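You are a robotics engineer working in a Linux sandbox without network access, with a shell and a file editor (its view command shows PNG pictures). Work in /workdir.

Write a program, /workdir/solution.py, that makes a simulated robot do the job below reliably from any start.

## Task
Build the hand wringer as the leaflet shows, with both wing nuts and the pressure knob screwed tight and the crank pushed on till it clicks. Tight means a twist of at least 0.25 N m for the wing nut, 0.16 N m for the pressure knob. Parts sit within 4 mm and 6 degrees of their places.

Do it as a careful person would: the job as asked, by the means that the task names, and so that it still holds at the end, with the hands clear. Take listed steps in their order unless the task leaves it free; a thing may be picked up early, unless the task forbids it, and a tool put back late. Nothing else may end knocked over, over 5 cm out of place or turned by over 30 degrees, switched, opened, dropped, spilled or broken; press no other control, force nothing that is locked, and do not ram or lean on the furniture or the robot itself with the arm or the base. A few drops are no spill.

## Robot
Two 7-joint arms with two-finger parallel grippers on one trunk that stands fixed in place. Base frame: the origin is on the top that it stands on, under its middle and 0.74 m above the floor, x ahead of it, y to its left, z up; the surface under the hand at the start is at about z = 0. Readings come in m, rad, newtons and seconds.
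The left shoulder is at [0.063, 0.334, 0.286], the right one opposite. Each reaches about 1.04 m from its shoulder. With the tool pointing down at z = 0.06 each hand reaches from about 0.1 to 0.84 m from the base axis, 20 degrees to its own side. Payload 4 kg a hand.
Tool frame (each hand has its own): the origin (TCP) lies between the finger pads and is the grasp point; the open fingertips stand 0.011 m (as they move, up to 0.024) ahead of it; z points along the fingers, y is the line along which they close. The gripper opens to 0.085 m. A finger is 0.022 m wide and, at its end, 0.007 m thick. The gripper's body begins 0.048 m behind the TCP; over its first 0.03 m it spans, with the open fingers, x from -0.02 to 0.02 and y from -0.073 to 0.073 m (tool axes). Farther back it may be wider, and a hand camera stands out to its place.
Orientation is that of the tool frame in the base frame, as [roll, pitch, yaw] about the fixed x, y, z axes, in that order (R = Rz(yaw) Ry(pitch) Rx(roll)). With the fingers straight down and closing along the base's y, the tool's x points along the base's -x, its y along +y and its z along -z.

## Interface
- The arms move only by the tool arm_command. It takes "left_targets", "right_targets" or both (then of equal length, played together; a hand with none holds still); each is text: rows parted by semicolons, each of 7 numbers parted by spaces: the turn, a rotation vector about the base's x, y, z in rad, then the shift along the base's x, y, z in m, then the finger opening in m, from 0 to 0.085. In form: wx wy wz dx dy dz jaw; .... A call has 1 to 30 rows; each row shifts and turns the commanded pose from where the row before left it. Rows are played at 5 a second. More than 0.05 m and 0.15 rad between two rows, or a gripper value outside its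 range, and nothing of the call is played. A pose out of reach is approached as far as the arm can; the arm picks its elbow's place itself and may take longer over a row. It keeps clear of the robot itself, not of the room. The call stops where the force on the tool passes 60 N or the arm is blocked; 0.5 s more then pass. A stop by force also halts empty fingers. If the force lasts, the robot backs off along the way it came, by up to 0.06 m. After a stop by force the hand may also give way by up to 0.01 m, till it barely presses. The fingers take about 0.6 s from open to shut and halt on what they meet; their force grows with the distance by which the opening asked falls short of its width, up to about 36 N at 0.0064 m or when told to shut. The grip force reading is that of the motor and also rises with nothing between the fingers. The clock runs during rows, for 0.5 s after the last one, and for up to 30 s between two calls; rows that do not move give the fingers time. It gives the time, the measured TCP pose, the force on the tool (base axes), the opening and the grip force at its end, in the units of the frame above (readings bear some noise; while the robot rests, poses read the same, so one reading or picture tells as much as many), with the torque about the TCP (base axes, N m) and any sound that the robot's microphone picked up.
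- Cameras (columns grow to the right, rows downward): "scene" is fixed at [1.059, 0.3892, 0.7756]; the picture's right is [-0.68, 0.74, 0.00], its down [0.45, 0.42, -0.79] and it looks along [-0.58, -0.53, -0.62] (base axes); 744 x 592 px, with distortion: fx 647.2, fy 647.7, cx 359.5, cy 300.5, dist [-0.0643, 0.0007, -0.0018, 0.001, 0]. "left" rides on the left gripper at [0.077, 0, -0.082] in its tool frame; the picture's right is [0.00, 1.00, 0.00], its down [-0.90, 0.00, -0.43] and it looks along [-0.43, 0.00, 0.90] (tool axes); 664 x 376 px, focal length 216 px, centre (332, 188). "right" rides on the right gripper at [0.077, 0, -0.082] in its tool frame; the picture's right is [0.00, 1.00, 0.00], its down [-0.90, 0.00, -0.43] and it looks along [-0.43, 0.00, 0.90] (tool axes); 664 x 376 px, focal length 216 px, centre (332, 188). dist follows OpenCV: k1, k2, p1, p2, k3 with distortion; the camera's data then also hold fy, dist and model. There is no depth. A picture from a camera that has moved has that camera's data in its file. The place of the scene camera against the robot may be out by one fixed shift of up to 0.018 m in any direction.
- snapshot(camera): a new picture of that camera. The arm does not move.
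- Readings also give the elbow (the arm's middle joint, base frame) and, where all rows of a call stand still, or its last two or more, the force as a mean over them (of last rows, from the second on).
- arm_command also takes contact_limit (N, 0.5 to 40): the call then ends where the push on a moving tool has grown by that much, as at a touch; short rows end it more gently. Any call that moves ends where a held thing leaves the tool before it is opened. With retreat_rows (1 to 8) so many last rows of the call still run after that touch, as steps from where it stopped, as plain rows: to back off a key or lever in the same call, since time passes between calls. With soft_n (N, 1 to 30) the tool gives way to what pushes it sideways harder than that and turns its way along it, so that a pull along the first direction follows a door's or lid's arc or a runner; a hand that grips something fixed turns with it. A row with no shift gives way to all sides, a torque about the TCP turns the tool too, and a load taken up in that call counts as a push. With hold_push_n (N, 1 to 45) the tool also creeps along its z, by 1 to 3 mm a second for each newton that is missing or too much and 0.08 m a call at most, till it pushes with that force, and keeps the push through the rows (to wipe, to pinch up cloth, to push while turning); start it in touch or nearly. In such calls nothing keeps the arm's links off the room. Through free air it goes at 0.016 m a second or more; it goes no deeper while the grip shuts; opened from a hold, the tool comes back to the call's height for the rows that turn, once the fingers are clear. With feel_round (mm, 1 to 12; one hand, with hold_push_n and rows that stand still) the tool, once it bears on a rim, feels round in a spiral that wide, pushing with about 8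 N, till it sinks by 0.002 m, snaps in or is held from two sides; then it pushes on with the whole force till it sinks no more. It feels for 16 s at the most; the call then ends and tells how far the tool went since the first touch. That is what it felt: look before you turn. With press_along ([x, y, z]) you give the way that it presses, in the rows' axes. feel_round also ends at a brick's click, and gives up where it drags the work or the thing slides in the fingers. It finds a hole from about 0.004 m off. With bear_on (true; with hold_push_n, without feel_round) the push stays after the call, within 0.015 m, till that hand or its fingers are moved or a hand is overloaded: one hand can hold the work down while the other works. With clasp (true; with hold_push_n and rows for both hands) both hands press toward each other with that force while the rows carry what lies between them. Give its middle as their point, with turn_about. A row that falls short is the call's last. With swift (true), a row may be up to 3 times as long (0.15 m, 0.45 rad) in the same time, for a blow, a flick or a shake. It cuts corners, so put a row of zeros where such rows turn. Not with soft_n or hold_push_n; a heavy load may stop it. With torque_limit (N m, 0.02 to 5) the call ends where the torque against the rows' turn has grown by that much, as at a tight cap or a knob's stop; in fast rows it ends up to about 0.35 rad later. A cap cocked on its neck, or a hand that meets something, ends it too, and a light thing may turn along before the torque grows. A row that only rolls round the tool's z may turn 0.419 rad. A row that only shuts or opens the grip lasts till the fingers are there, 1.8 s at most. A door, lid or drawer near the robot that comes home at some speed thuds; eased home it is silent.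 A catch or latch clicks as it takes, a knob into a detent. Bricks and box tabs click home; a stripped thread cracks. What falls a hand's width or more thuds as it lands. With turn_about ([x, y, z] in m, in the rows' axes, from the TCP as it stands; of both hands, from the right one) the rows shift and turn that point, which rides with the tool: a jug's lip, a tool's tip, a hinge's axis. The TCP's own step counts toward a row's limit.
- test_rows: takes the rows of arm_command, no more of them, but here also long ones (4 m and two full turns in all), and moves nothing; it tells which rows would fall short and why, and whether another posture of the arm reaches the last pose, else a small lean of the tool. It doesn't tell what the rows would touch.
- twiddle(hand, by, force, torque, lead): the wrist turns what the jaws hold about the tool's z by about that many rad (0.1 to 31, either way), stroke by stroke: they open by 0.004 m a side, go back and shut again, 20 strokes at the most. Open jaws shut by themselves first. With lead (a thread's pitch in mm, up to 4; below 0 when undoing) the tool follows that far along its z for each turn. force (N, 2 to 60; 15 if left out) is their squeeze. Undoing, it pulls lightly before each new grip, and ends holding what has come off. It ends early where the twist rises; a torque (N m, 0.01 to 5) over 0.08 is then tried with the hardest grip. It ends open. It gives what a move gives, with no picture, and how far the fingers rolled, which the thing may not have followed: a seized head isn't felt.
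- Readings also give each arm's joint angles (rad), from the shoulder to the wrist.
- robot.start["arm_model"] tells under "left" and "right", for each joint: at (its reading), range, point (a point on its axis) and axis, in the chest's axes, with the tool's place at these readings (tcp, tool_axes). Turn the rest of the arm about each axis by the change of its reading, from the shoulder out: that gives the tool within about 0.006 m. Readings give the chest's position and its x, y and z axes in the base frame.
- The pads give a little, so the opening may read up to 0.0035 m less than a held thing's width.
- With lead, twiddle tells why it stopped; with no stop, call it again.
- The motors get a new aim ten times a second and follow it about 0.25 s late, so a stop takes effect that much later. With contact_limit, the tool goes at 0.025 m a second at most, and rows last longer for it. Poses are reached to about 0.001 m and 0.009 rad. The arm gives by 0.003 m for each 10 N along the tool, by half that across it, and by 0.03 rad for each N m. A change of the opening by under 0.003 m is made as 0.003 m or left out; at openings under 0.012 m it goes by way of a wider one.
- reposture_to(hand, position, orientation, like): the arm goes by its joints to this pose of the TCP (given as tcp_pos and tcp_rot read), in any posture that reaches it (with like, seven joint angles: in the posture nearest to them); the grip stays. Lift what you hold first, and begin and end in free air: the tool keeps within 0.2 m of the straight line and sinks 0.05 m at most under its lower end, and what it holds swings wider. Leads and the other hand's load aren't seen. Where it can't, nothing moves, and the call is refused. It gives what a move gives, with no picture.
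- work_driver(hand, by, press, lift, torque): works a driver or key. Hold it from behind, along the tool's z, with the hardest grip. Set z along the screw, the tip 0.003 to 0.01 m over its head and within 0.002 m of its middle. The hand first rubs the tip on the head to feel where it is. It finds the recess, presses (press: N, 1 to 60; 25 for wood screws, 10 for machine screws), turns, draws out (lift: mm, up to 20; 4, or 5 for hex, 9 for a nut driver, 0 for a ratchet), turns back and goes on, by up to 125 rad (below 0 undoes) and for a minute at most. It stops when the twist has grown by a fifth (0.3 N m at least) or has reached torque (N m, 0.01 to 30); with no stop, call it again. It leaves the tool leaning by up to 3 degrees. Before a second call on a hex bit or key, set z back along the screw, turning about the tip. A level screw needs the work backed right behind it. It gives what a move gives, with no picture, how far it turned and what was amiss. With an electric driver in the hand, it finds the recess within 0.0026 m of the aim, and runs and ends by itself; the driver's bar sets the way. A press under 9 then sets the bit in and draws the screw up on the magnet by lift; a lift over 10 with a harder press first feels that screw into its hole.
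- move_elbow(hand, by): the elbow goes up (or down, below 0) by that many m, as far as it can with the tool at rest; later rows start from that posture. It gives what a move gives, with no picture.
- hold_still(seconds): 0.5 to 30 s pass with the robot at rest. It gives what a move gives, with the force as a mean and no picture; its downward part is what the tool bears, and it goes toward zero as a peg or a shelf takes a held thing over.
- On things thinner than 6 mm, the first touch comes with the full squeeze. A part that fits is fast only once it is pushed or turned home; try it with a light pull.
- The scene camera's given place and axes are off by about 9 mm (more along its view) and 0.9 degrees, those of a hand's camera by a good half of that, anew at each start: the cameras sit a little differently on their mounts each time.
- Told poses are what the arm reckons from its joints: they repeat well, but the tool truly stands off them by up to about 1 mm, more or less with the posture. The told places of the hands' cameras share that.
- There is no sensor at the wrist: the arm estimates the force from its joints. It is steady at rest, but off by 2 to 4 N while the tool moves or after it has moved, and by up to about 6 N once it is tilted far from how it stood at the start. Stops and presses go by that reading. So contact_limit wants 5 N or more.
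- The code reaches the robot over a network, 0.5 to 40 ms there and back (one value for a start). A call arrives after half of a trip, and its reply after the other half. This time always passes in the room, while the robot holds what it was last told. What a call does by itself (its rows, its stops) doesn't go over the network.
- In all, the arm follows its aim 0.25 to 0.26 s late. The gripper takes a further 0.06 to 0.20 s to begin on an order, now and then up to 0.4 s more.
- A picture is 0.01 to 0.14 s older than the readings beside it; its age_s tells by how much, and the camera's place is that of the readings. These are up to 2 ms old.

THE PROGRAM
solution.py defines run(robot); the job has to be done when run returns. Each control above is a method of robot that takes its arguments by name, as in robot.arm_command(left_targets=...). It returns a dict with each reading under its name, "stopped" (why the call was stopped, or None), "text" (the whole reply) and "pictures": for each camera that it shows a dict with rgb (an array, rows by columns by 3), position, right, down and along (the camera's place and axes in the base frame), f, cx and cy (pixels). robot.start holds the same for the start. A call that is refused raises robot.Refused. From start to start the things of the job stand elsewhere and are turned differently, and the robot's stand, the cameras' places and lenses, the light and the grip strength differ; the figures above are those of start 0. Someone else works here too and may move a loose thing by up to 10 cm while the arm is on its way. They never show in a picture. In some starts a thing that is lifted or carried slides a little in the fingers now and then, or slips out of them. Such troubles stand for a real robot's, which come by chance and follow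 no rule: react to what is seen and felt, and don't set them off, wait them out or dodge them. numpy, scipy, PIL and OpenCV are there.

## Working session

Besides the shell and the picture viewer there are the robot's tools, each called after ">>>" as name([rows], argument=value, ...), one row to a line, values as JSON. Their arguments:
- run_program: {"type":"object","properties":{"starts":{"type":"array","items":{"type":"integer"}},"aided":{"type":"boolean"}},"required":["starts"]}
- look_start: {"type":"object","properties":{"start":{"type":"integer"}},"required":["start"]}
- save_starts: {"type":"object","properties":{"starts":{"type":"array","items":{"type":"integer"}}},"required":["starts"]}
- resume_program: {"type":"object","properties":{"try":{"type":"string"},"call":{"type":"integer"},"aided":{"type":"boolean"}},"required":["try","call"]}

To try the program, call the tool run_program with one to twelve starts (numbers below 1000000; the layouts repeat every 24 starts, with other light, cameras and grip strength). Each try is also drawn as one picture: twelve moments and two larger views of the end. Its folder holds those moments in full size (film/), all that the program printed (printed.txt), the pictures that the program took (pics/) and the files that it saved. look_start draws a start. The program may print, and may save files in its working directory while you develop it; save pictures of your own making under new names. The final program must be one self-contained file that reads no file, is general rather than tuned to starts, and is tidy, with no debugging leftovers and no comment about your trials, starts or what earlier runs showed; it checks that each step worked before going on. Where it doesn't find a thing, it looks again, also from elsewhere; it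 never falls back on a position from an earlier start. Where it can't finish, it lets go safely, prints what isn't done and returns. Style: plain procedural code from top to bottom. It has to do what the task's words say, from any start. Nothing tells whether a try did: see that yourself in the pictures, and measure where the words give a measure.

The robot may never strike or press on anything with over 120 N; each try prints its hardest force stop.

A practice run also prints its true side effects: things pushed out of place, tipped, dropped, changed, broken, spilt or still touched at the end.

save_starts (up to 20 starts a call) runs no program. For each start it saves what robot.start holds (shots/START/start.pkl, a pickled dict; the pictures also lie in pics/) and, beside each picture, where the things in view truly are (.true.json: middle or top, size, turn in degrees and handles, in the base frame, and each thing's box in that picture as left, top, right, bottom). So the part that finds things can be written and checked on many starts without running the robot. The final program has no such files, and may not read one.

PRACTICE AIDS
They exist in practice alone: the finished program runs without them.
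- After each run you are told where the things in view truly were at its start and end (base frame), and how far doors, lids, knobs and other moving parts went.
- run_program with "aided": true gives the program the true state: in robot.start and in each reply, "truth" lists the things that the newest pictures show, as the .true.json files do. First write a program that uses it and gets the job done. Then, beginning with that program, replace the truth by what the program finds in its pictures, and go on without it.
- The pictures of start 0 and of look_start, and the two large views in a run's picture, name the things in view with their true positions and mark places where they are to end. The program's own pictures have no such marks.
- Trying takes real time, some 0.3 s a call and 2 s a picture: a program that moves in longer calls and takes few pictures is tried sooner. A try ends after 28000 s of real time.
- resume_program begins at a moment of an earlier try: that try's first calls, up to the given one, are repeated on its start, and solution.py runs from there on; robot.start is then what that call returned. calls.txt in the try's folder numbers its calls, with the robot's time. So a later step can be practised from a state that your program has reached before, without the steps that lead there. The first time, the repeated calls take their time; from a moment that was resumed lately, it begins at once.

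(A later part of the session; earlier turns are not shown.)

```bash
cd /workdir; cat src/e_plan.py src/y_run.py src/z_dev.py
```

```text
# ---------------------------------------------------------------- choosing grips

def fan(centre, closing, width, pointing, angles, bites, cost=0.0, use="", gaps=(7, 3.5)):
    """Grips that close on centre along one line, the fingers pointing as given and turned about it by the angles.

    A bite is how far the fingertips reach past centre, a gap how far each pad stands off before it closes.
    """
    grips = []
    for degrees, bite, gap, side in itertools.product(angles, bites, gaps, (1, -1)):
        z, y = apply(turn(closing, degrees), pointing), side * closing
        place = np.array(centre) * MM + z * (bite * MM - fingertip(width * MM))
        grips.append({"at": pose(place, np.array([np.cross(y, z), y, z]).T), "width": width * MM, "use": use,
                      "opening": (width + 2 * gap) * MM, "cost": cost + 0.3 * bites.index(bite) + 0.8 * gaps.index(gap)})
    return grips


def along_fans(offsets, height, width, bite, balance=0, use=""):
    """Grips across a long part, best near its point of balance."""
    return [grip for y in offsets for grip in fan((0, y, height), X, width, -Z, (0, -15, 15, -30, 30, -45, 45), (bite,),
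                                                  abs(y - balance) / 40, use)]


@functools.cache
def grips_of(kind):
    around = range(0, 360, 45)
    if "bearing" in kind:
        grips = [grip for x in (0, 6, -6) for grip in fan((x, 0, 13), Y, 29.6, -Z, (*around, 20, -20), (1, 5), abs(x) / 60)]
        grips += [grip for y in (9, -9) for grip in fan((0, y, 13), X, 37, -Z, around, (3,), 1.5, "carry")]
    elif "roller" in kind:
        grips = along_fans((0, 14, -14, 25, -25), 0, 40, 7, 8 * (kind == "lower roller"))
        grips += along_fans((50, -50), 0, 40, 7, use="carry")
    elif kind == "drip pan":
        grips = along_fans((14, -14, 25, -25, 55, -55), 15, 57.6, 6) + along_fans((82, -82), 15, 57.6, 6, use="carry")
    elif kind == "leaf spring":
        grips = along_fans((0, 20, -20), 17, 24, 8) + along_fans((50, -50, 75, -75), 10, 24, 7, use="carry")
    elif kind == "top bar":
        grips = along_fans((0, 30, -30), 6, 56, 4) + along_fans((55, -55, 80, -80), 6, 56, 4, use="carry")
    elif kind == "feed board":
        grips = along_fans((0, 50, -50, 80, -80, 105, -105), 5.3, 44, 3.5, use="carry")
        grips += [grip for y in (0, 35, -35, 65, -65)
                  for grip in fan((11, y, 5.35), Z, 10.7, -X, (0, 30, -30, 45, -45, 60, -60, 70, -70), (11,), gaps=(7,))]
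    elif kind == "washer":
        grips = fan((0, 0, 1.25), Y, 22.2, -Z, (0,), (4.5,)) + fan((0, 0, 1.25), Y, 22.2, -Z, (0,), (0.8,), 5)
    elif kind == "wing nut":
        grips = fan((0, 0, 6), Y, 18, -Z, (0,), (3,), use="screw") + fan((0, 0, 6), Y, 18, -Z, around[1:], (3,), 0.5)
        grips += fan((0, 0, 16.5), X, 37.5, -Z, around, (4,), 1) + fan((0, 0, 15), X, 38, -Z, (60, -60), (1,), 1)
    elif kind == "pressure knob":
        grips = fan((0, 0, 42), Y, 34, -Z, (0,), (9,), use="screw")
        grips += fan((0, 0, 42), Y, 34, -Z, (*around[1:], 58, -58, 72, -72), (5,), 0.5)
        grips += fan((0, 0, 12), Y, 8, -Z, (135, -135, 120, -120), (4,), 1, "carry")
    else:
        grips = fan((0, 20.3, 0), Z, 25, X, around, (7,)) + fan((0, 22, 0), Z, 25, X, (-18, -30, 198, 210), (7,), 0.2)
        grips += fan((0, 12, 0), X, 25, -Z, (*around, -25, -65), (6,))
        grips += [grip for closing, pointing in ((Z, X), (X, Z))
                  for grip in fan((0, 40, -55), closing, 19, pointing, around, (5,), 2, "carry")]
    return [grip for grip in grips if all(clearance(hand_model(opening), grip["at"], SHAPES[kind], np.eye(4), 0.002) > room
                                          for opening, room in ((grip["width"] + 0.003, 0.0003), (grip["opening"], 0.0015)))]


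def rough_grips(thing):
    """Grips from all sides on a small part as it lies; it may turn in them, so they only serve to shift it."""
    shape, to_own = SHAPES[thing["kind"]], inv(thing["at"])
    points, grips = apply(thing["at"], shape["at"]), []
    centres = [middle_of(thing)] + [apply(thing["at"], piece.mean(0)) for piece in shape["corners"] if thing["kind"] == "crank"]
    for centre, yaw in itertools.product(centres, range(0, 180, 15)):
        axes = pose(centre) @ turn(Z, yaw)
        x, y, z = apply(inv(axes), points).T
        y, z = y[np.abs(x) < 0.013], z[np.abs(x) < 0.013]
        if shape["radius"] < 0.06 and len(y) and np.ptp(y) < 0.066:
            middle = apply(to_own @ axes, (0, (y.min() + y.max()) / 2, (z.min() + z.max()) / 2)) / MM
            grips += fan(middle, (to_own @ axes)[:3, 1], np.ptp(y) / MM, -to_own[:3, 2], (0, 20, -20, 40, -40, 60, -60),
                         (3,), np.ptp(y) / 0.03, "rough", (6, 3.5))
    return grips


def likenesses(kind):
    """The turns after which a part looks the same."""
    count = {"washer": 12, "pressure knob": 12, "lower roller": 1, "crank": 1}.get(kind, 2)
    return [turn(Z, 360 * i / count) for i in range(count)]


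def place_at(T, rise=0.04, way=Z, short=0.0, use=None, others=None, on=()):
    """A place for a part: its pose, the way out of it and how far, how far short of it the part may be let go, the
    grips that may be used, other poses that will do (each with its cost), and the things to measure against."""
    return {"poses": others or [(0.0, T)], "at": T, "rise": rise, "way": way, "short": short, "use": use, "on": on}


def fits(grip, T, place, things):
    """What it costs to hold a part at T with this grip, and how far short of T the hand has to stop; None if it can't."""
    hand, opened = T @ grip["at"], hand_model(grip["opening"])
    tilt = between(hand[:3, 2], -Z)
    if tilt > 92 or lowest(hand_model(grip["width"]), hand) < 0.0003 or lowest(opened, hand) < 0.0003:
        return None
    for short in np.arange(0, place["short"] + 1e-6, 0.002):
        end = pose(short * place["way"]) @ hand
        if not is_clear(opened, end, 0.0012, things):
            continue
        path = line(end, pose(place["rise"] * place["way"]) @ hand, 0.025) + line(end, end @ shift(z=-0.06), 0.025)
        if not all(is_clear(opened, B, 0.0012, things) for B in path):
            return None
        tight = sum(not is_clear(opened, end, margin, things) for margin in (0.003, 0.006))
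        return (tilt / 40) ** 2 + 0.5 * tight + 50 * short, short
    return None


def easiest(hand, q, strain):
    """What the easiest of these postures costs in which the links have room, and its joint angles."""
    best = (np.inf, None)
    for i in strain.argsort()[:12]:
        if 0.4 * strain[i] < best[0]:
            room = link_room(hand, q[i])
            cost = 0.4 * strain[i] + 0.5 * max(0, 0.7 - q[i, 3]) + 60 * max(0, 0.025 - room)
            best = (cost, q[i]) if room > 0 and cost < best[0] else best
    return best


def stances(kind, place, things, hands=HANDS, grips=None):
    """For each hand and grip, the cheapest way to hold a part at this place: {(hand, grip's id): stance}."""
    found = {}
    for grip in grips_of(kind) if grips is None else grips:
        if place["use"] is not None and grip["use"] != place["use"]:
            continue
        turns = [np.eye(4)] if grip["use"] == "rough" else likenesses(kind)
        for (extra, base), likeness in itertools.product(place["poses"], turns):
            T = base @ likeness
            end = T @ grip["at"]
            if end[2, 2] > 0.04:
                continue
            room = False
            for hand in hands:
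                q, strain = postures(hand, end)
                ends = (end @ shift(z=-0.06), pose(place["rise"] * place["way"]) @ end)
                if not len(q) or not all(len(postures(hand, B)[0]) for B in ends):
                    continue
                room = fits(grip, T, place, things) if room is False else room
                effort, joints = easiest(hand, q, strain) if room else (None, None)
                if joints is not None:
                    cost = extra + room[0] + effort + sum(
                        one == hand and angle(B, end) < 25 and distance(B, end) < 0.03 for one, B in STATE["mishaps"])
                    if cost < found.get((hand, id(grip)), {"cost": np.inf})["cost"]:
                        found[hand, id(grip)] = {"hand": hand, "grip": grip, "at": T, "cost": cost, "short": room[1],
                                                 "joints": joints, "place": place}
    return found


def shun(stance):
    """Makes stances like this one dearer, so that the next attempt differs."""
    STATE["mishaps"].append((stance["hand"], stance["at"] @ stance["grip"]["at"]))


def cheapest_pair(starts, ends):
    """The cheapest grip that serves at both ends of a move, as (cost, stance at the start, stance at the end)."""
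    pairs = [(starts[key]["cost"] + ends[key]["cost"] + ends[key]["grip"]["cost"] + 0.7 * (key[0] == "left"),
              starts[key], ends[key]) for key in starts if key in ends]
    return min(pairs, key=lambda pair: pair[0], default=None)


def on_top(points):
    """Which of the points are surely over the top, and not at the robot's feet."""
    feet = [(0, 0)] + [STATE[hand]["shoulder"][:2] for hand in HANDS]
    return (((points[:, :2] @ STATE["top"][:, :2].T + STATE["top"][:, 2]).max(1) < 0)
            & (cdist(points[:, :2], feet).min(1) > 0.13))


def free_places(thing, lying, away=False):
    """Poses with room on the top for a part that lies as in one of these: the handiest first, or those out of the way."""
    shape, things = SHAPES[thing["kind"]], loose_things([thing])
    spots = np.array(list(itertools.product(np.arange(0, 0.8, 0.02), np.arange(-0.9, 0.9, 0.02), [0])))
    spots = spots[on_top(spots)]
    to_frame, to_thing, *to_arms = cdist([all_of("frame")[0]["at"][:3, 3], middle_of(thing),
                                          *(STATE[hand]["shoulder"] * (1, 1, 0) for hand in HANDS)], spots)
    cost = to_thing + 1.5 * to_frame + 5 * (0.3 - np.min(to_arms, 0)).clip(0) + 10 * away * (0.35 - to_frame).clip(0)
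    for other in things:
        low, high = SHAPES[other["kind"]]["points"].min(0), SHAPES[other["kind"]]["points"].max(0)
        local = apply(inv(other["at"]), spots + 0.01 * Z)
        room = np.linalg.norm(local - local.clip(low, high), axis=1) - 0.03 * (high[2] > 0.1)
        cost += 30 * (min(shape["radius"], 0.05) + 0.04 - room).clip(0)
    for _ in range(10):
        spot = spots[cost.argmin()]
        cost[np.linalg.norm(spots - spot, axis=1) < 0.07] = np.inf
        for T, yaw in itertools.product(lying, (0, 45, -45, 90, -90, 135, -135, 180)):
            T = turn(Z, yaw) @ T
            T = pose(spot - apply(T, shape["middle"]) * (1, 1, 0) - lowest(shape, T) * Z) @ T
            if on_top(apply(T, shape["points"])).all() and is_clear(shape, T, 0.015, things):
                yield T


def grips_in(found):
    return list({id(stance["grip"]): stance["grip"] for stance in found.values()}.values())


def serves(kind, T, found):
    """Whether the grip of one of these stances clears the top when the part lies on it as in T."""
    T = shift(z=-lowest(SHAPES[kind], T)) @ T
    return any((T @ likeness @ grip["at"])[2, 2] < -0.45 and fits(grip, T @ likeness, place_at(T), [])
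               for grip, likeness in itertools.product(grips_in(found), likenesses(kind)))


def plan_stopover(thing, starts, ends):
    """A move to a place on the top from which a part can be taken with a better grip, or where it is out of the way."""
    kind, things = thing["kind"], loose_things([thing])
    rests = [resting(kind, down, (0, 0, 0), 0) for down, _ in RESTS[kind]]
    rests = [T for T in rests if serves(kind, T, starts)]
    onward = [T for T in rests if ends and serves(kind, T, ends)]
    if not ends or all(stance["grip"]["use"] == "rough" for stance in starts.values()):
        rests, onward = [thing["at"]], []
    halfway = [T for T in rests if between(T[2, :3], thing["at"][2, :3]) > 60][:1] or rests
    found = []
    for T in free_places(thing, onward or halfway, not ends):
        place = place_at(T, short=0.004)
        pair = cheapest_pair(starts, stances(kind, place, things, {hand for hand, _ in starts}, grips_in(starts)))
        after = pair and onward and cheapest_pair(stances(kind, place, things, HANDS, grips_in(ends)), ends)
        if pair and (after or not onward):
            found.append((pair[0] + (after[0] if after else 0), *pair[1:]))
            if len(found) > 3:
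                break
    return min(found, key=lambda pair: pair[0], default=None)


def plan_handover(thing, starts, ends):
    """A move on which one hand takes a part from the other: (cost, first stance, giving, taking, last stance)."""
    pairs = sorted(((a["cost"] + a["grip"]["cost"] + b["cost"] + b["grip"]["cost"], a, b) for a in starts.values()
                    for b in ends.values() if a["hand"] != b["hand"]), key=lambda pair: pair[0])
    for cost, first, last in pairs[:300]:
        for likeness in likenesses(thing["kind"]):
            give, take = likeness @ first["grip"]["at"], last["grip"]["at"]
            giver, taker = hand_model(first["grip"]["opening"]), hand_model(last["grip"]["opening"])
            if any(clearance(giver, give @ shift(z=-a), taker, take @ shift(z=-b), 0.012) < 0.012
                   for a, b in ((0, 0), (0, 0.03), (0, 0.07), (0.03, 0), (0.07, 0))):
                continue
            options = []
            for x, y, yaw in itertools.product((0.35, 0.45), (-0.1, 0.05, 0.2), range(0, 360, 30)):
                T = shift(x, y, 0.3) @ turn(Z, yaw) @ DOWN @ inv(give)
                ways = [postures(stance["hand"], T @ grip @ shift(z=-back))
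                        for back in (0, 0.075) for stance, grip in ((first, give), (last, take))]
                if all(len(q) for q, _ in ways):
                    a, b = (q[strain.argmin()] for q, strain in ways[:2])
                    if (link_room(first["hand"], a, b) > 0 and link_room(last["hand"], b, a) > 0
                            and is_clear(taker, T @ take, 0.025, loose_things([thing]))):
                        options.append((sum(strain.min() for _, strain in ways) + 3 * (not on_top(T[None, :3, 3])[0]), T, a, b))
            if options:
                _, T, a, b = min(options, key=lambda option: option[0])
                return cost, first, {**first, "at": T @ likeness, "joints": a}, {**last, "at": T, "joints": b}, last
    return None


def place_of(thing):
    return thing.get("place") or place_at(thing["at"])


def plan_move(thing, goal):
    """The stances of a part's next move, toward its goal or else out of the way; None if there is no such move."""
    kind, things = thing["kind"], loose_things([thing])
    ends = goal and stances(kind, goal, things)
    if goal and not ends:
        return None
    starts = stances(kind, place_of(thing), things)
    log("plan", kind, len(starts), ends and len(ends))  # DEV
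    move = goal and cheapest_pair(starts, ends)
    if not move and goal and kind == "feed board":
        move = plan_handover(thing, starts, ends)
    move = move or starts and plan_stopover(thing, starts, ends)
    if not move:
        starts = stances(kind, place_of(thing), things, HANDS, rough_grips(thing))
        move = starts and plan_stopover(thing, starts, ends)
    return move[1:] if move else None


STEPS = [("drip pan", 0), ("lower bearing", -1), ("lower bearing", 1), ("lower roller", 0), ("upper roller", 0),
         ("upper bearing", -1), ("upper bearing", 1), ("leaf spring", 0), ("top bar", 0), ("washer", -1), ("washer", 1),
         ("wing nut", -1), ("wing nut", 1), ("pressure knob", 0), ("feed board", 0), ("crank", 0)]
# Each kind's seat in the frame (x, y, z), the height from which it goes down, and how far it may slide by itself.
SEATS = {"drip pan": (0, 0, 15.1, 173, 0), "lower bearing": (0, 112.1, 55.6, 173, 40), "lower roller": (0, 0, 77.3, 182, 0),
         "upper roller": (0, 0, 117.2, 182, 0), "upper bearing": (0, 112.1, 111.8, 173, 24),
         "leaf spring": (0, 0, 137.8, 173, 0), "top bar": (0, 0, 164.7, 201, 0), "washer": (-19, 112, 176.7, 202, 8),
         "wing nut": (-19, 112, 179.2, 202, 0), "pressure knob": (0, 0, 161, 193, 0), "feed board": (56, 0, 80.7, 104, 0),
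         "crank": None}
# How far above its seat a nut or knob may first meet its thread, and the twist up to which it is turned.
THREADS = {"wing nut": (0.0105, 0.55), "pressure knob": (0.012, 0.45)}


def goal_of(kind, side):
    """The place of a part in the wringer."""
    frame = all_of("frame")[0]
    if kind == "crank":
        roller = all_of("lower roller")[0]
        T = pose(apply(roller["at"], (0, 0.148, 0)), frame["at"][:3, :3])
        return place_at(T, 0.025, T[:3, 1], use="", on=[frame, roller],
                        others=[(0.5 * bool(a) + abs(a) / 90, T @ turn(Y, a)) for a in (0, 30, -30, 45, -45, 65, -65, 90, -90)])
    x, y, z, top, short = np.array(SEATS[kind]) * MM
    T = frame["at"] @ shift(x * (side or 1), y * side, z)
    use = "screw" if kind in ("wing nut", "pressure knob") else ""
    on = [frame] + [bar for bar in all_of("top bar") if bar.get("fitted")]
    if kind == "pressure knob":
        T = T @ pose(apply(inv(frame["at"]), on[1]["at"][:3, 3]) * (1, 1, 0))
    return place_at(T, top - z, short=short, use=use, on=on)


def knob_socket():
    rack = all_of("rack")[0]
    return place_at(rack["at"] @ shift(0, 0.0581, 0.0105), 0.032, short=0.002, on=[rack])


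def fit(kind, side):
    """Does one step of the leaflet."""
    thing = next(thing for thing in all_of(kind) if not thing.get("fitted"))
    if kind == "pressure knob":
        bring(thing, knob_socket())
    bring(thing, goal_of(kind, side))
    thing["fitted"] = True
    if not thing.get("fast", True):
        raise RuntimeError(f"the {kind} didn't become tight")
    if kind == "crank":
        hang_down(thing)


def run(robot):
    STATE.clear()
    STATE.update(robot=robot, reading=robot.start, things=[], mishaps=[], floor=0.265)
    for hand in HANDS:
        if RESUME: break  # DEV
        set_up_arm(hand)
    undone = list(STEPS)
    try:
        if not resume(robot): map_the_top()  # DEV
        # FINAL map_the_top()
        for step in STEPS:
            if dev_step(step, undone): continue  # DEV
            fit(*step)
            undone.remove(step)
    except (RuntimeError, robot.Refused) as trouble:
        print(f"Stopped: {trouble}. Not done: {', '.join(kind for kind, _ in undone)}.")
    for hand in HANDS:
        try:
            put_aside(hand)
            park(hand)
        except (RuntimeError, robot.Refused) as trouble:
            print(f"The {hand} hand isn't clear: {trouble}.")
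    if not undone:
        print("The wringer is built.")
    checkpoint(16)  # DEV


import pickle, time, os  # DEV
np.set_printoptions(precision=3, suppress=True, linewidth=220)  # DEV
LOG = []  # DEV
RESUME = None  # DEV
def log(*a):  # DEV
    if not LOG: LOG.append(open("log.txt", "w"))  # DEV
    LOG[0].write(" ".join(str(x) for x in a) + "\n"); LOG[0].flush()  # DEV
def keep_picture(hand, shot, picture):  # DEV
    n = STATE["count"] = STATE.get("count", -1) + 1  # DEV
    picture["number"] = n  # DEV
    state = {"things": [dict(t) for t in STATE["things"]], "mount": STATE[hand]["mount"], "arms": {h: STATE[h] for h in HANDS}}  # DEV
    reading = {k: v for k, v in STATE["reading"].items() if k not in ("pictures", "text", "truth", "arm_model")}  # DEV
    shot = dict(shot); shot["rgb"] = cv2.imencode(".png", shot["rgb"])[1]  # DEV
    pickle.dump({"hand": hand, "shot": shot, "reading": reading, "state": state, "truth": STATE.get("truth")}, open("P%03d.pkl" % n, "wb"))  # DEV
    log("picture", n, hand, "cam-aim", (picture["tool"][:3, 3] - STATE[hand]["aim"][:3, 3]) / MM, "cam-tcp", (picture["tool"][:3, 3] - tool(hand)[:3, 3]) / MM)  # DEV
def keep_fit(pictures, thing, T):  # DEV
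    shape, ims = SHAPES[thing["kind"]], []  # DEV
    for p in pictures:  # DEV
        C = camera(p); im = (255 * (p["rgb"][:, :, ::-1] / 255.) ** 0.75).astype(np.uint8)  # DEV
        U = pixels(p, apply(inv(C) @ T, shape["points"])); lo = np.maximum(U.min(0) - 25, 0).astype(int); hi = np.minimum(U.max(0) + 25, (664, 376)).astype(int)  # DEV
        if np.any(hi - lo < 5): continue  # DEV
        s = int(np.clip(450 / (hi - lo).max(), 1, 5)); im = cv2.resize(im[lo[1]:hi[1], lo[0]:hi[0]], None, fx=s, fy=s, interpolation=cv2.INTER_CUBIC)  # DEV
        for a in pixels(p, apply(inv(C) @ T, shape["at"][visible_edges(p, shape, T, C, p["hands"] + models(near_things(thing, T)))])):  # DEV
            cv2.circle(im, tuple((((a - lo + .5) * s - .5) * 16).astype(int)), 10, (255, 0, 255), -1, cv2.LINE_AA, 4)  # DEV
        ims.append(im)  # DEV
    if ims: cv2.imwrite("F%03d.png" % STATE["count"], np.hstack([np.pad(i, ((0, max(len(j) for j in ims) - len(i)), (0, 4), (0, 0))) for i in ims]))  # DEV
    for t in STATE.get("truth") or []:  # DEV
        if t["name"].endswith(thing["kind"]) and np.linalg.norm(t["centre"] - apply(T, shape["middle"])) < 0.03:  # DEV
            log("  TRUTH", STATE["count"], "est-true", (apply(T, shape["middle"]) - t["centre"]) / MM, "yaw %.1f" % heading_of(T[:3, 0]), t.get("yaw"), "tilt", t.get("tilt"), "true in frame", apply(inv(all_of("frame")[0]["at"]), t["centre"]) / MM)  # DEV
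def checkpoint(step):  # DEV
    STATE["step"] = step; log("CHECKPOINT", step, "calls", STATE.get("calls"), "clock", STATE["reading"]["clock"], "cpu %.0f" % time.process_time())  # DEV
    pickle.dump({k: v for k, v in STATE.items() if k not in ("robot", "reading")}, open("S%02d.pkl" % step, "wb"))  # DEV
def resume(robot):  # DEV
    if RESUME: STATE.update(pickle.loads(RESUME))  # DEV
    return bool(RESUME)  # DEV
def dev_step(step, undone):  # DEV
    number = STEPS.index(step)  # DEV
    if number >= max(STATE.get("step", 0), FIRST):  # DEV
        checkpoint(number); STATE["began"] = STATE["reading"]["clock"]  # DEV
        try: fit(*step)  # DEV
        except RuntimeError as trouble:  # DEV
            log("FATAL", trouble)  # DEV
            if number < 9: raise  # DEV
            print("FATAL", trouble); [put_aside(h) for h in HANDS]; return True  # DEV
    undone.remove(step)  # DEV
    return True  # DEV
FIRST = 0  # DEV
```

```bash
cd /workdir; cat src/f_hands.py
```

```text
# ---------------------------------------------------------------- measuring at the wringer

def near_things(thing, T, reach=0.2):
    return [other for other in loose_things([thing])
            if np.linalg.norm(middle_of(other) - T[:3, 3]) < reach + SHAPES[other["kind"]]["radius"]]


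def loose_parts(thing, T, reach):
    """The parts that lie about within reach of a thing at T, the nearest first."""
    parts = [other for other in near_things(thing, T, reach)
             if other["kind"] in SEATS and not any(other.get(state) for state in ("fitted", "place", "waiting"))]
    return sorted(parts, key=lambda other: clearance(SHAPES[thing["kind"]], T, *models([other])[0], reach))


def watch(hand, thing, T):
    """Takes a picture of a part at T from the side, with the hand that doesn't hold it."""
    shape, holder = SHAPES[thing["kind"]], other_hand(hand)
    middle, points = apply(T, shape["middle"]), apply(T, shape["at"][::len(shape["at"]) // 40])
    blockers = models(near_things(thing, T, 0.05)) + [(hand_model(STATE[holder]["jaw"]), tool(holder))]
    first_ray = unit(middle - (tool(holder) @ CAMERA)[:3, 3])
    options = []
    for heading, slant, far in itertools.product(range(0, 360, 30), (40, 55, 70), (0.17, 0.22, 0.3)):
        V = view_pose(middle, far + 0.3 * shape["radius"], heading, slant)
        eye = (V @ CAMERA)[:3, 3]
        ray = unit(middle - eye)
        q, strain = postures(hand, V)
        if len(q):
            shown = ~np.any([hidden(other, apply(inv(B), points), apply(inv(B), eye)) for other, B in blockers], 0)
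            broadside = 1 - 0.8 * abs(ray @ T[:3, 1]) * (shape["radius"] > 0.06)
            options.append((shown.mean() ** 2 * (0.3 + np.linalg.norm(np.cross(ray, first_ray))) * broadside / far
                            / (1 + 0.1 * strain.min() + distance(V, STATE[hand]["aim"]) ** 0.3), V))
    return look_from(hand, [V for _, V in sorted(options, key=lambda option: -option[0])])


def register(picture, things, hiding):
    """Corrects the pose from which a picture was taken, so that it agrees with these things in it."""
    told, lens = picture["tool"], CAMERA @ STATE[picture["hand"]]["mount"]
    hiding = picture["hands"] + hiding

    def scene(x):
        return [(picture, SHAPES[thing["kind"]], thing["at"], told @ nudge(x) @ lens, hiding) for thing in things]

    offsets, share, sigma = fit_edges(scene, [0.0015] * 3 + [0.003] * 3, (5, 3, 2, 1.5))
    log("  registered", picture["hand"], offsets[:3] / MM, offsets[3:] * 1000, "%.2f" % share, sigma[:3] / MM)  # DEV
    return {**picture, "tool": told @ nudge(offsets)}


def measure(thing, T, pictures, pivot, spread, strays):
    """Fits a part that is at T to within the spread, or has strayed by one of these offsets, both taken about the
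    pivot; gives its pose and the share of its edges that were found."""
    shape = SHAPES[thing["kind"]]
    around = models(near_things(thing, T))
    views = [(picture, camera(picture), picture["hands"] + around) for picture in pictures]

    def moved(offsets):
        return pivot @ nudge(offsets) @ inv(pivot) @ T

    poses = [T] + [moved(offsets) for offsets in strays]
    starts = [0]
    for i in scan_edges(shape, poses, views).argsort()[::-1][:60]:
        if len(starts) < 5 and all(np.abs(apply(poses[i] - poses[k], shape["points"])).max() > 0.0025 for k in starts[1:]):
            starts.append(i)
    found = []
    for number, i in enumerate(starts):
        start = np.array(strays[i - 1]) if i else np.zeros(6)
        offsets, share, sigma = fit_edges(lambda x: [(p, shape, moved(start + x), C, hiding) for p, C, hiding in views],
                                          np.array(spread) * (2 if number else 1), (3, 2, 2, 1.5))
        log("    fit", (offsets + start)[:3] / MM, np.degrees((offsets + start)[3:]), "%.2f" % share, sigma[:3] / MM)  # DEV
        found.append((share - 0.05 * (number > 0), moved(start + offsets), share))
    return max(found, key=lambda one: one[0])[1:]


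def sight(hand, thing, T, place):
    """Pictures of a part at about T by this hand and by the other, brought into line with what it is to go on."""
    pictures = watch(other_hand(hand), thing, T)
    pictures = [take_picture(hand)] + pictures
    hiding = models(near_things(thing, T)) + [(SHAPES[thing["kind"]], T)]
    return pictures[0]["tool"], [register(p, place["on"], hiding) if place["on"] else p for p in pictures]


def fit_held(hand, pictures):
    """Measures how the part sits in the fingers; the first picture is this hand's own."""
    held, true = STATE[hand]["held"], pictures[0]["tool"]
    thing = held["thing"]
    radius = SHAPES[thing["kind"]]["radius"]
    slides = [(x, 0, z, 0, tip, 0) for x in np.arange(-8, 8.1) * 0.0012 for z in np.arange(-4, 8.1) * 0.0012
              for tip in np.arange(-8, 8.1) * min(0.07, 0.002 / radius)]
    T, share = measure(thing, true @ inv(held["at"]), pictures, true @ shift(z=fingertip(held["width"]) - 0.007),
                       (0.0006, 0.0002, 0.0006, 0.003, 0.004, 0.005 if radius > 0.06 else 0.015), slides)
    log("  held", thing["kind"], "slid", (inv(true @ inv(held["at"])) @ T)[:3, 3] / MM, "%.1f" % angle(true @ inv(held["at"]), T), "%.2f" % share)  # DEV
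    keep_fit(pictures, thing, T)  # DEV
    held["at"], thing["at"] = inv(T) @ true, T


# ---------------------------------------------------------------- taking and setting down

def level(thing):
    """Takes the noise out of the tilt of a thing that lies flat."""
    middle = middle_of(thing)
    for (down, _), likeness in itertools.product(RESTS[thing["kind"]], likenesses(thing["kind"])[:2]):
        now = (thing["at"] @ likeness)[:3, :3] @ down
        if between(now, -Z) < 3:
            thing["at"] = about(middle, turn_onto(now, -Z)) @ thing["at"]
            return


def nearest_likeness(kind, T, wanted):
    return min((T @ likeness for likeness in likenesses(kind)), key=lambda other: angle(other, wanted))


def close_on(hand, thing, T, grip):
    """Shuts the fingers on a part at T; tells whether they hold it, and opens them again if they don't."""
    rough = grip["use"] == "rough"
    width = set_jaw(hand, 0 if rough else grip["width"] - (0.008 if thing["kind"] == "drip pan" else 0.018))
    log("  gripped", thing["kind"], "%.1f of %.1f" % (width / MM, grip["width"] / MM), reading(hand, "gripper_force"))  # DEV
    if (0.006 if rough else grip["width"] - 0.0045) < width < grip["width"] + 0.002:
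        STATE[hand]["held"] = {**grip, "thing": thing, "at": inv(T) @ STATE[hand]["aim"], "taken": STATE[hand]["aim"],
                               "width": width if rough else grip["width"]}
    else:
        set_jaw(hand, grip["opening"])
    return bool(STATE[hand]["held"])


def still_there(thing, pictures):
    """Finds a part again in new pictures, in its seat if it was put in one, else on the top near where it was."""
    if thing.get("place"):
        T, share = measure(thing, thing["at"], pictures, pose(middle_of(thing)), [0.0015] * 3 + [0.02] * 3, [])
        log("  still", (T - thing["at"])[:3, 3] / MM, "%.2f" % share)  # DEV
        if share > 0.4:
            thing["at"] = T
            return True
    thing["lost"] = not refind(thing, pictures, 0.12)
    level(thing)
    return not thing["lost"]


def reach_down(hand, thing, end, grip):
    """Brings the open fingers round a part; for a thin one they feel for what it lies on."""
    tips, points = lowest(hand_model(grip["width"]), end), apply(thing["at"], SHAPES[thing["kind"]]["points"])[:, 2]
    glide(hand, end @ shift(z=-0.035))
    if np.ptp(points) > 0.005 or tips < points.min() - 0.0005:
        return glide(hand, shift(z=max(0, 0.0008 - tips)) @ end, 0.01, contact_limit=14)
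    glide(hand, end @ shift(z=0.005), 0.003, contact_limit=10)
    return tool(hand)[2, 3] < end[2, 3] + 0.002


def pick_up(thing, stance):
    """Looks at a part once more and lifts it; tells whether the hand has it."""
    hand, grip, kind = stance["hand"], stance["grip"], thing["kind"]
    park(other_hand(hand))
    end = stance["at"] @ grip["at"]
    heading = heading_of(-end[:3, 0])
    pictures = look_down(hand, middle_of(thing), 0.17 + 0.6 * SHAPES[kind]["radius"],
                         (heading + 90, heading - 90, heading, heading + 180))
    set_jaw(hand, grip["opening"])
    go(hand, end @ shift(z=-0.06), stance["joints"])
    pictures.append(take_picture(hand))
    if not still_there(thing, pictures):
        return False
    keep_fit(pictures, thing, thing["at"])  # DEV
    T = nearest_likeness(kind, thing["at"], stance["at"])
    if distance(T, stance["at"]) > 0.008 or angle(T, stance["at"]) > 12:
        return False
    if reach_down(hand, thing, T @ grip["at"], grip) and close_on(hand, thing, T, grip):
        thing["place"] = None
        glide(hand, pose(stance["place"]["rise"] * stance["place"]["way"]) @ STATE[hand]["aim"], 0.015)
        return True
    shun(stance)
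    glide(hand, STATE[hand]["aim"] @ shift(z=-0.06))
    for other in loose_parts(thing, thing["at"], 0.2):
        refind(other, pictures, 0.12)
    return False


def let_go(hand):
    """Opens the fingers and draws them back."""
    arm = STATE[hand]
    held, arm["held"] = arm["held"], None
    if held:
        set_jaw(hand, held["opening"])
    glide(hand, arm["aim"] @ shift(z=-0.06), 0.015)


def line_up(stance):
    """Brings the held part before its place and corrects its pose there; gives the tool's pose at the place."""
    hand, place = stance["hand"], stance["place"]
    thing, out = STATE[hand]["held"]["thing"], pose(place["rise"] * place["way"])
    end = stance["at"] @ STATE[hand]["held"]["at"]
    go(hand, out @ end, stance["joints"])
    for _ in range(4 * bool(place["on"])):
        told, pictures = sight(hand, thing, thing["at"], place)
        fit_held(hand, pictures)
        before, end = end, stance["at"] @ inv(thing["at"]) @ told
        glide(hand, out @ end)
        log("  corrected", (end - before)[:3, 3] / MM, "%.2f" % angle(end, before))  # DEV
        if distance(end, before) < 0.003 and angle(end, before) < 2:
            break
    return end


def lower_in(stance, aim, slack):
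    """Lowers the held part to within slack of its place, aiming so far short; gives the tool's pose at the place."""
    hand, way = stance["hand"], stance["place"]["way"]
    across = np.array([np.cross(stance["at"][:3, 0], way), stance["at"][:3, 0]])
    for aside in ((0, 0), (0, 0), (1.4, 0), (-1.4, 0), (0, 1.4), (0, -1.4)):
        end = pose(aside @ across * MM) @ line_up(stance)
        glide(hand, pose(stance["place"]["rise"] * way) @ end)
        glide(hand, pose(aim * way) @ end, 0.01, contact_limit=12)
        left = (tool(hand) - end)[:3, 3] @ way
        if left > slack and reading(hand, "wrist_force") @ way < 6:
            glide(hand, pose(aim * way) @ end, 0.005, contact_limit=14)
            left = (tool(hand) - end)[:3, 3] @ way
        log("  left", "%.1f" % (left / MM), "slack", slack)  # DEV
        if left < slack:
            return end
        glide(hand, pose(stance["place"]["rise"] * way) @ end, 0.012)
    raise RuntimeError(f"the {STATE[hand]['held']['thing']['kind']} didn't go into its place")


def set_down(stance):
    """Puts the held part in its seat and lets it go."""
    thing = STATE[stance["hand"]]["held"]["thing"]
    lower_in(stance, stance["short"] or -0.002, stance["short"] + 0.003)
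    let_go(stance["hand"])
    thing["at"] = stance["at"]


def lay_down(hand):
    """Lowers the held part until it touches the top, and lets it go."""
    arm = STATE[hand]
    thing = arm["held"]["thing"]
    height = min(lowest(shape, arm["aim"] @ offset) for shape, offset in hand_and_load(hand))
    glide(hand, shift(z=-height - 0.003) @ arm["aim"], 0.008, contact_limit=10)
    let_go(hand)
    thing["at"] = shift(z=-lowest(SHAPES[thing["kind"]], thing["at"])) @ thing["at"]


def hand_over(giving, taking):
    """Passes the held part to the other hand."""
    giver, taker, grip = giving["hand"], taking["hand"], taking["grip"]
    thing = STATE[giver]["held"]["thing"]
    go(giver, giving["at"] @ STATE[giver]["held"]["at"], giving["joints"])
    set_jaw(taker, grip["opening"])
    go(taker, taking["at"] @ grip["at"] @ shift(z=-0.075), taking["joints"])
    pictures = [take_picture(giver), take_picture(taker)]
    fit_held(giver, pictures)
    T = nearest_likeness(thing["kind"], thing["at"], taking["at"])
    end = T @ grip["at"]
    glide(taker, end @ shift(z=-0.05))
    if not (glide(taker, end, 0.01, contact_limit=14) and close_on(taker, thing, T, grip)):
        glide(taker, end @ shift(z=-0.075))
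        raise RuntimeError(f"the {thing['kind']} couldn't be handed over")
    let_go(giver)
    park(giver)


def wrist_turn(hand):
    return STATE[hand]["signs"][6] * reading(hand, "joint angles")[6]


def twist(hand):
    """The torque that works against tightening."""
    return -reading(hand, "ft_torque") @ tool(hand)[:3, 2]


def wind(hand, zero, tight):
    """Turns what the fingers hold until the wrist stands at a quarter turn; tells whether the twist reached tight."""
    for _ in range(12):
        rest = np.pi / 2 - wrist_turn(hand)
        if rest < 0.15:
            break
        if STATE["reading"]["stopped"] or twist(hand) - zero > 0.6 * tight:
            roll(hand, 0.08, step=0.05)
        else:
            roll(hand, rest, 0.0005 * rest, 0.125, torque_limit=0.42)
        log("NOTE wind", "q7 %.2f twist %.2f w %.1f z %.1f" % (wrist_turn(hand), twist(hand) - zero, reading(hand, "grip_width") / MM, tool(hand)[2, 3] / MM), reading(hand, "wrist_force"))  # DEV
        if twist(hand) - zero > tight:
            return True
    return False


def screw_in(stance):
    """Sets the held nut or knob on its thread and turns it, half a turn at a time, until it is tight."""
    hand, grip = stance["hand"], stance["grip"]
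    arm = STATE[hand]
    thing = arm["held"]["thing"]
    lead_in, tight = THREADS[thing["kind"]]
    joints = np.r_[stance["joints"][:6], -1.9 * arm["signs"][6]]
    spun = turn(Z, np.degrees((stance["joints"] - joints)[6] * arm["signs"][6]))
    end = lower_in({**stance, "at": stance["at"] @ spun, "joints": joints}, 0.0, lead_in)
    home, arm["held"] = end @ inv(arm["held"]["at"]) @ grip["at"], None
    height, zeros = (tool(hand) - end)[2, 3], [0.0]
    park(other_hand(hand))
    for _ in range(int(lead_in / 0.0006) + 8):
        thing["fast"] = wind(hand, np.mean(zeros), tight)
        if thing["fast"]:
            break
        set_jaw(hand, 0.048)
        roll(hand, -np.pi)
        zeros.append(twist(hand))
        height = max(height - 0.0006, 0.002)
        for _ in range(3):
            arm["aim"] = tool(hand)
            goal = pose(home[:3, 3] + height * Z, (turn_onto(arm["aim"][:3, 2], home[:3, 2]) @ arm["aim"])[:3, :3])
            if glide(hand, goal, 0.004) and distance(tool(hand), goal) < 0.002:
                break
        if not -0.0045 < set_jaw(hand, 0) - grip["width"] < 0.005:
            break
    thing["at"] = pose(stance["at"][:3, 3], (tool(hand) @ turn(Z, -28) @ inv(grip["at"]))[:3, :3])
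    set_jaw(hand, 0.048)
    let_go(hand)


def push_on(stance):
    """Pushes the held crank onto its shaft until it clicks."""
    hand, way = stance["hand"], stance["place"]["way"]
    arm = STATE[hand]
    thing = arm["held"]["thing"]
    STATE["clicked"] = False
    end = lower_in(stance, -0.002, 0.008)
    for _ in range(25):
        if STATE["clicked"] or np.linalg.norm(reading(hand, "wrist_force")) > 54:
            break
        glide(hand, pose(-0.0012 * way) @ arm["aim"])
        log("NOTE push", (tool(hand) - end)[:3, 3] / MM, reading(hand, "wrist_force"))  # DEV
    for _ in range(5):
        push = reading(hand, "wrist_force") @ way
        if push > 6:
            glide(hand, pose(0.00012 * push * way) @ arm["aim"])
    arm["aim"] = tool(hand)
    if not STATE["clicked"]:
        glide(hand, pose(stance["place"]["rise"] * way) @ end, 0.005)
        raise RuntimeError("the crank didn't click")
    let_go(hand)
    thing.update(at=stance["at"], fast=True)


def crank_way(hand, crank, raised_by):
    """The poses through which open fingers round the crank's handle turn it back by so many degrees."""
    axes, sign = pose(axes=all_of("frame")[0]["at"][:3, :3]), np.sign(raised_by)

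    def around_handle(done, lead, grasp):
        handle = apply(crank["at"] @ turn(Y, -done), (0, 0.052, -0.055))
        return pose(handle) @ axes @ turn(Y, (raised_by - done) / 2) @ shift(x=lead * sign) @ grasp

    for lean, yaw in itertools.product((15, 0, 30, 45, -15), (-90, 90)):
        grasp = turn(X, -lean) @ turn(Z, yaw) @ DOWN @ shift(z=-0.015)
        way = [around_handle(0, 0, grasp), *(around_handle(done, 0.007, grasp) for done in np.linspace(0, raised_by, 7)[1:]),
               around_handle(raised_by, 0, grasp)]
        way = [way[0] @ shift(z=-0.06), *way, way[-1] @ shift(z=-0.06)]
        joints = [posture(hand, T) for T in way]
        if all(q is not None and link_room(hand, q) > 0 and np.abs(q - joints[0]).max() < 1.5
               and is_clear(hand_model(0.033), T, 0.004, loose_things([crank])) for q, T in zip(joints, way)):
            yield way


def hang_down(crank):
    """Turns the fitted crank by its handle until it is seen to hang straight down."""
    frame, hand = all_of("frame")[0], min(HANDS, key=lambda hand: distance(tool(hand), crank["at"]))
    for _ in range(5):
        pictures = sight(hand, crank, crank["at"], place_at(crank["at"], on=[frame]))[1]
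        T, share = measure(crank, crank["at"], pictures, crank["at"], [0.001] * 3 + [0.01, 0.04, 0.01],
                           [(0, 0, 0, 0, swung, 0) for swung in np.arange(-2, 2, 0.03)])
        keep_fit(pictures, crank, T); log("NOTE share", share)  # DEV
        if share > 0.35:
            crank["at"] = T
        raised_by = np.degrees(rotvec(inv(frame["at"]) @ crank["at"])[1])
        log("NOTE crank raised by %.1f" % raised_by)  # DEV
        if abs(raised_by) < 3:
            return
        for hand, way in ((hand, way) for hand in HANDS for way in crank_way(hand, crank, raised_by)):
            park(other_hand(hand))
            set_jaw(hand, 0.033)
            if travel(hand, way[0], posture(hand, way[0])):
                break
        else:
            break
        if all(glide(hand, T, 0.01, contact_limit=25) for T in way[1:-1]):
            crank["at"] = crank["at"] @ turn(Y, -raised_by)
        glide(hand, STATE[hand]["aim"] @ shift(z=-0.06), 0.015)
    raise RuntimeError("the crank is on, but doesn't hang straight down")


def seated(hand, thing, place):
    """Looks whether a part that was let go sits at its place."""
    wanted = thing["at"]
    pictures = sight(hand, thing, wanted, place)[1]
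    strays = [(*up * place["way"], *lean * axis) for up in np.arange(0, place["rise"], 0.0012)
              for axis in wanted[:3, :2].T for lean in np.arange(-4, 5) * 0.002 / SHAPES[thing["kind"]]["radius"]]
    T, share = measure(thing, wanted, pictures, pose(middle_of(thing)), [0.001] * 3 + [0.012] * 3, strays)
    keep_fit(pictures, thing, T)  # DEV
    log("  seated", thing["kind"], (inv(wanted) @ T)[:3, 3] / MM, "%.1f" % angle(T, wanted), "%.2f" % share)  # DEV
    if share < 0.3:
        return thing.get("fast") or not search(thing, 1)
    rise = max(place["rise"] - (T - wanted)[:3, 3] @ place["way"], 0.02)
    thing.update(at=T, place=place_at(T, rise, place["way"]))
    return share < 0.5 or (distance(T, wanted) < 0.004 and angle(T, wanted) < 7)


def search(thing, rounds=3):
    """Seeks a part on the top, ever farther from where it was; tells whether it was found."""
    middle, pictures = middle_of(thing) * (1, 1, 0), []
    first, second = sorted(HANDS, key=lambda hand: np.linalg.norm(STATE[hand]["shoulder"] - middle) + 0.2 * (hand == "left"))
    for hand, aside, far, reach in ((first, 0.07, 0.27, 0.17), (first, 0.17, 0.36, 0.35), (second, 0.2, 0.4, 0.6))[:rounds]:
        park(other_hand(hand))
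        set_jaw(hand, 0.085)
        for heading in range(0, 360, 180 if aside < 0.1 else 90):
            pictures += look_down(hand, middle + apply(turn(Z, heading), aside * X), far, (heading, heading + 90, heading - 90))
        if refind(thing, pictures, reach, 0.6 if hand == second else 0.7):
            return True
    return False


def put_aside(hand):
    """Lays what the hand holds on a free piece of the top, the way it lay before, or else under the upright hand."""
    held = STATE[hand]["held"]
    if held:
        thing = held["thing"]
        lying = (held["taken"] if held["taken"][2, 2] < -0.45 else DOWN) @ inv(held["at"])
        for T in free_places(thing, [lying]):
            end = shift(z=max(0, -lowest(hand_model(held["opening"]), T @ held["at"]))) @ T @ held["at"]
            if posture(hand, end) is not None and way_clear(hand, [end], 0.005, -0.001) and travel(hand, shift(z=0.06) @ end):
                lay_down(hand)
                thing["lost"] = True
                return
        raise RuntimeError(f"no place was found to lay the {thing['kind']} down")


def make_room(thing, goal):
    """Moves away a loose part that keeps the fingers from a part or from its goal."""
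    kind = thing["kind"]
    for place in [goal] * bool(goal) + [place_of(thing)]:
        near = loose_parts(thing, place["at"], 0.3)
        count = next((count for count in range(len(near) + 1) if stances(kind, place, loose_things([thing, *near[:count]]))), 0)
        if count:
            thing["waiting"] = True
            bring(near[count - 1], None)
            thing["waiting"] = False
            return
    raise RuntimeError(f"no grip was found that moves the {kind}")


def carry(thing, stages, goal):
    """Makes one move of a part; tells whether that has brought it to its goal."""
    log("PLAN", thing["kind"], [(s["hand"], round(float(s["cost"]), 1), float(s["short"])) for s in stages], stages[0]["grip"]["use"], stages[0]["grip"]["at"][:3, 2], stages[0]["grip"]["at"][:3, 3] / MM, "" if stages[-1]["place"] is goal else stages[-1]["at"][:3, 3])  # DEV
    if not pick_up(thing, stages[0]):
        return False
    if len(stages) == 4:
        hand_over(*stages[1:3])
    last = stages[-1]
    if last["place"] is not goal:
        line_up(last)
        lay_down(last["hand"])
        return goal is None
    (screw_in if goal["use"] == "screw" else push_on if thing["kind"] == "crank" else set_down)(last)
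    return seated(last["hand"], thing, goal) or thing.get("fast")


def bring(thing, goal):
    """Moves a part to its goal, or out of the way if it has none, trying again where something goes amiss."""
    for _ in range(12):
        if thing.get("lost") and not search(thing):
            raise RuntimeError(f"the {thing['kind']} wasn't found again")
        if STATE["reading"]["clock"] - STATE["began"] > 900: raise RuntimeError("too slow")  # DEV
        stages = plan_move(thing, goal)
        if not stages:
            make_room(thing, goal)
            continue
        try:
            if carry(thing, stages, goal):
                return
        except RuntimeError as trouble:
            print(f"Trying again: {trouble}.")
            log("TROUBLE", trouble)  # DEV
            for stance in stages:
                shun(stance)
            for hand in HANDS:
                put_aside(hand)
    raise RuntimeError(f"the {thing['kind']} couldn't be brought to its place")
```

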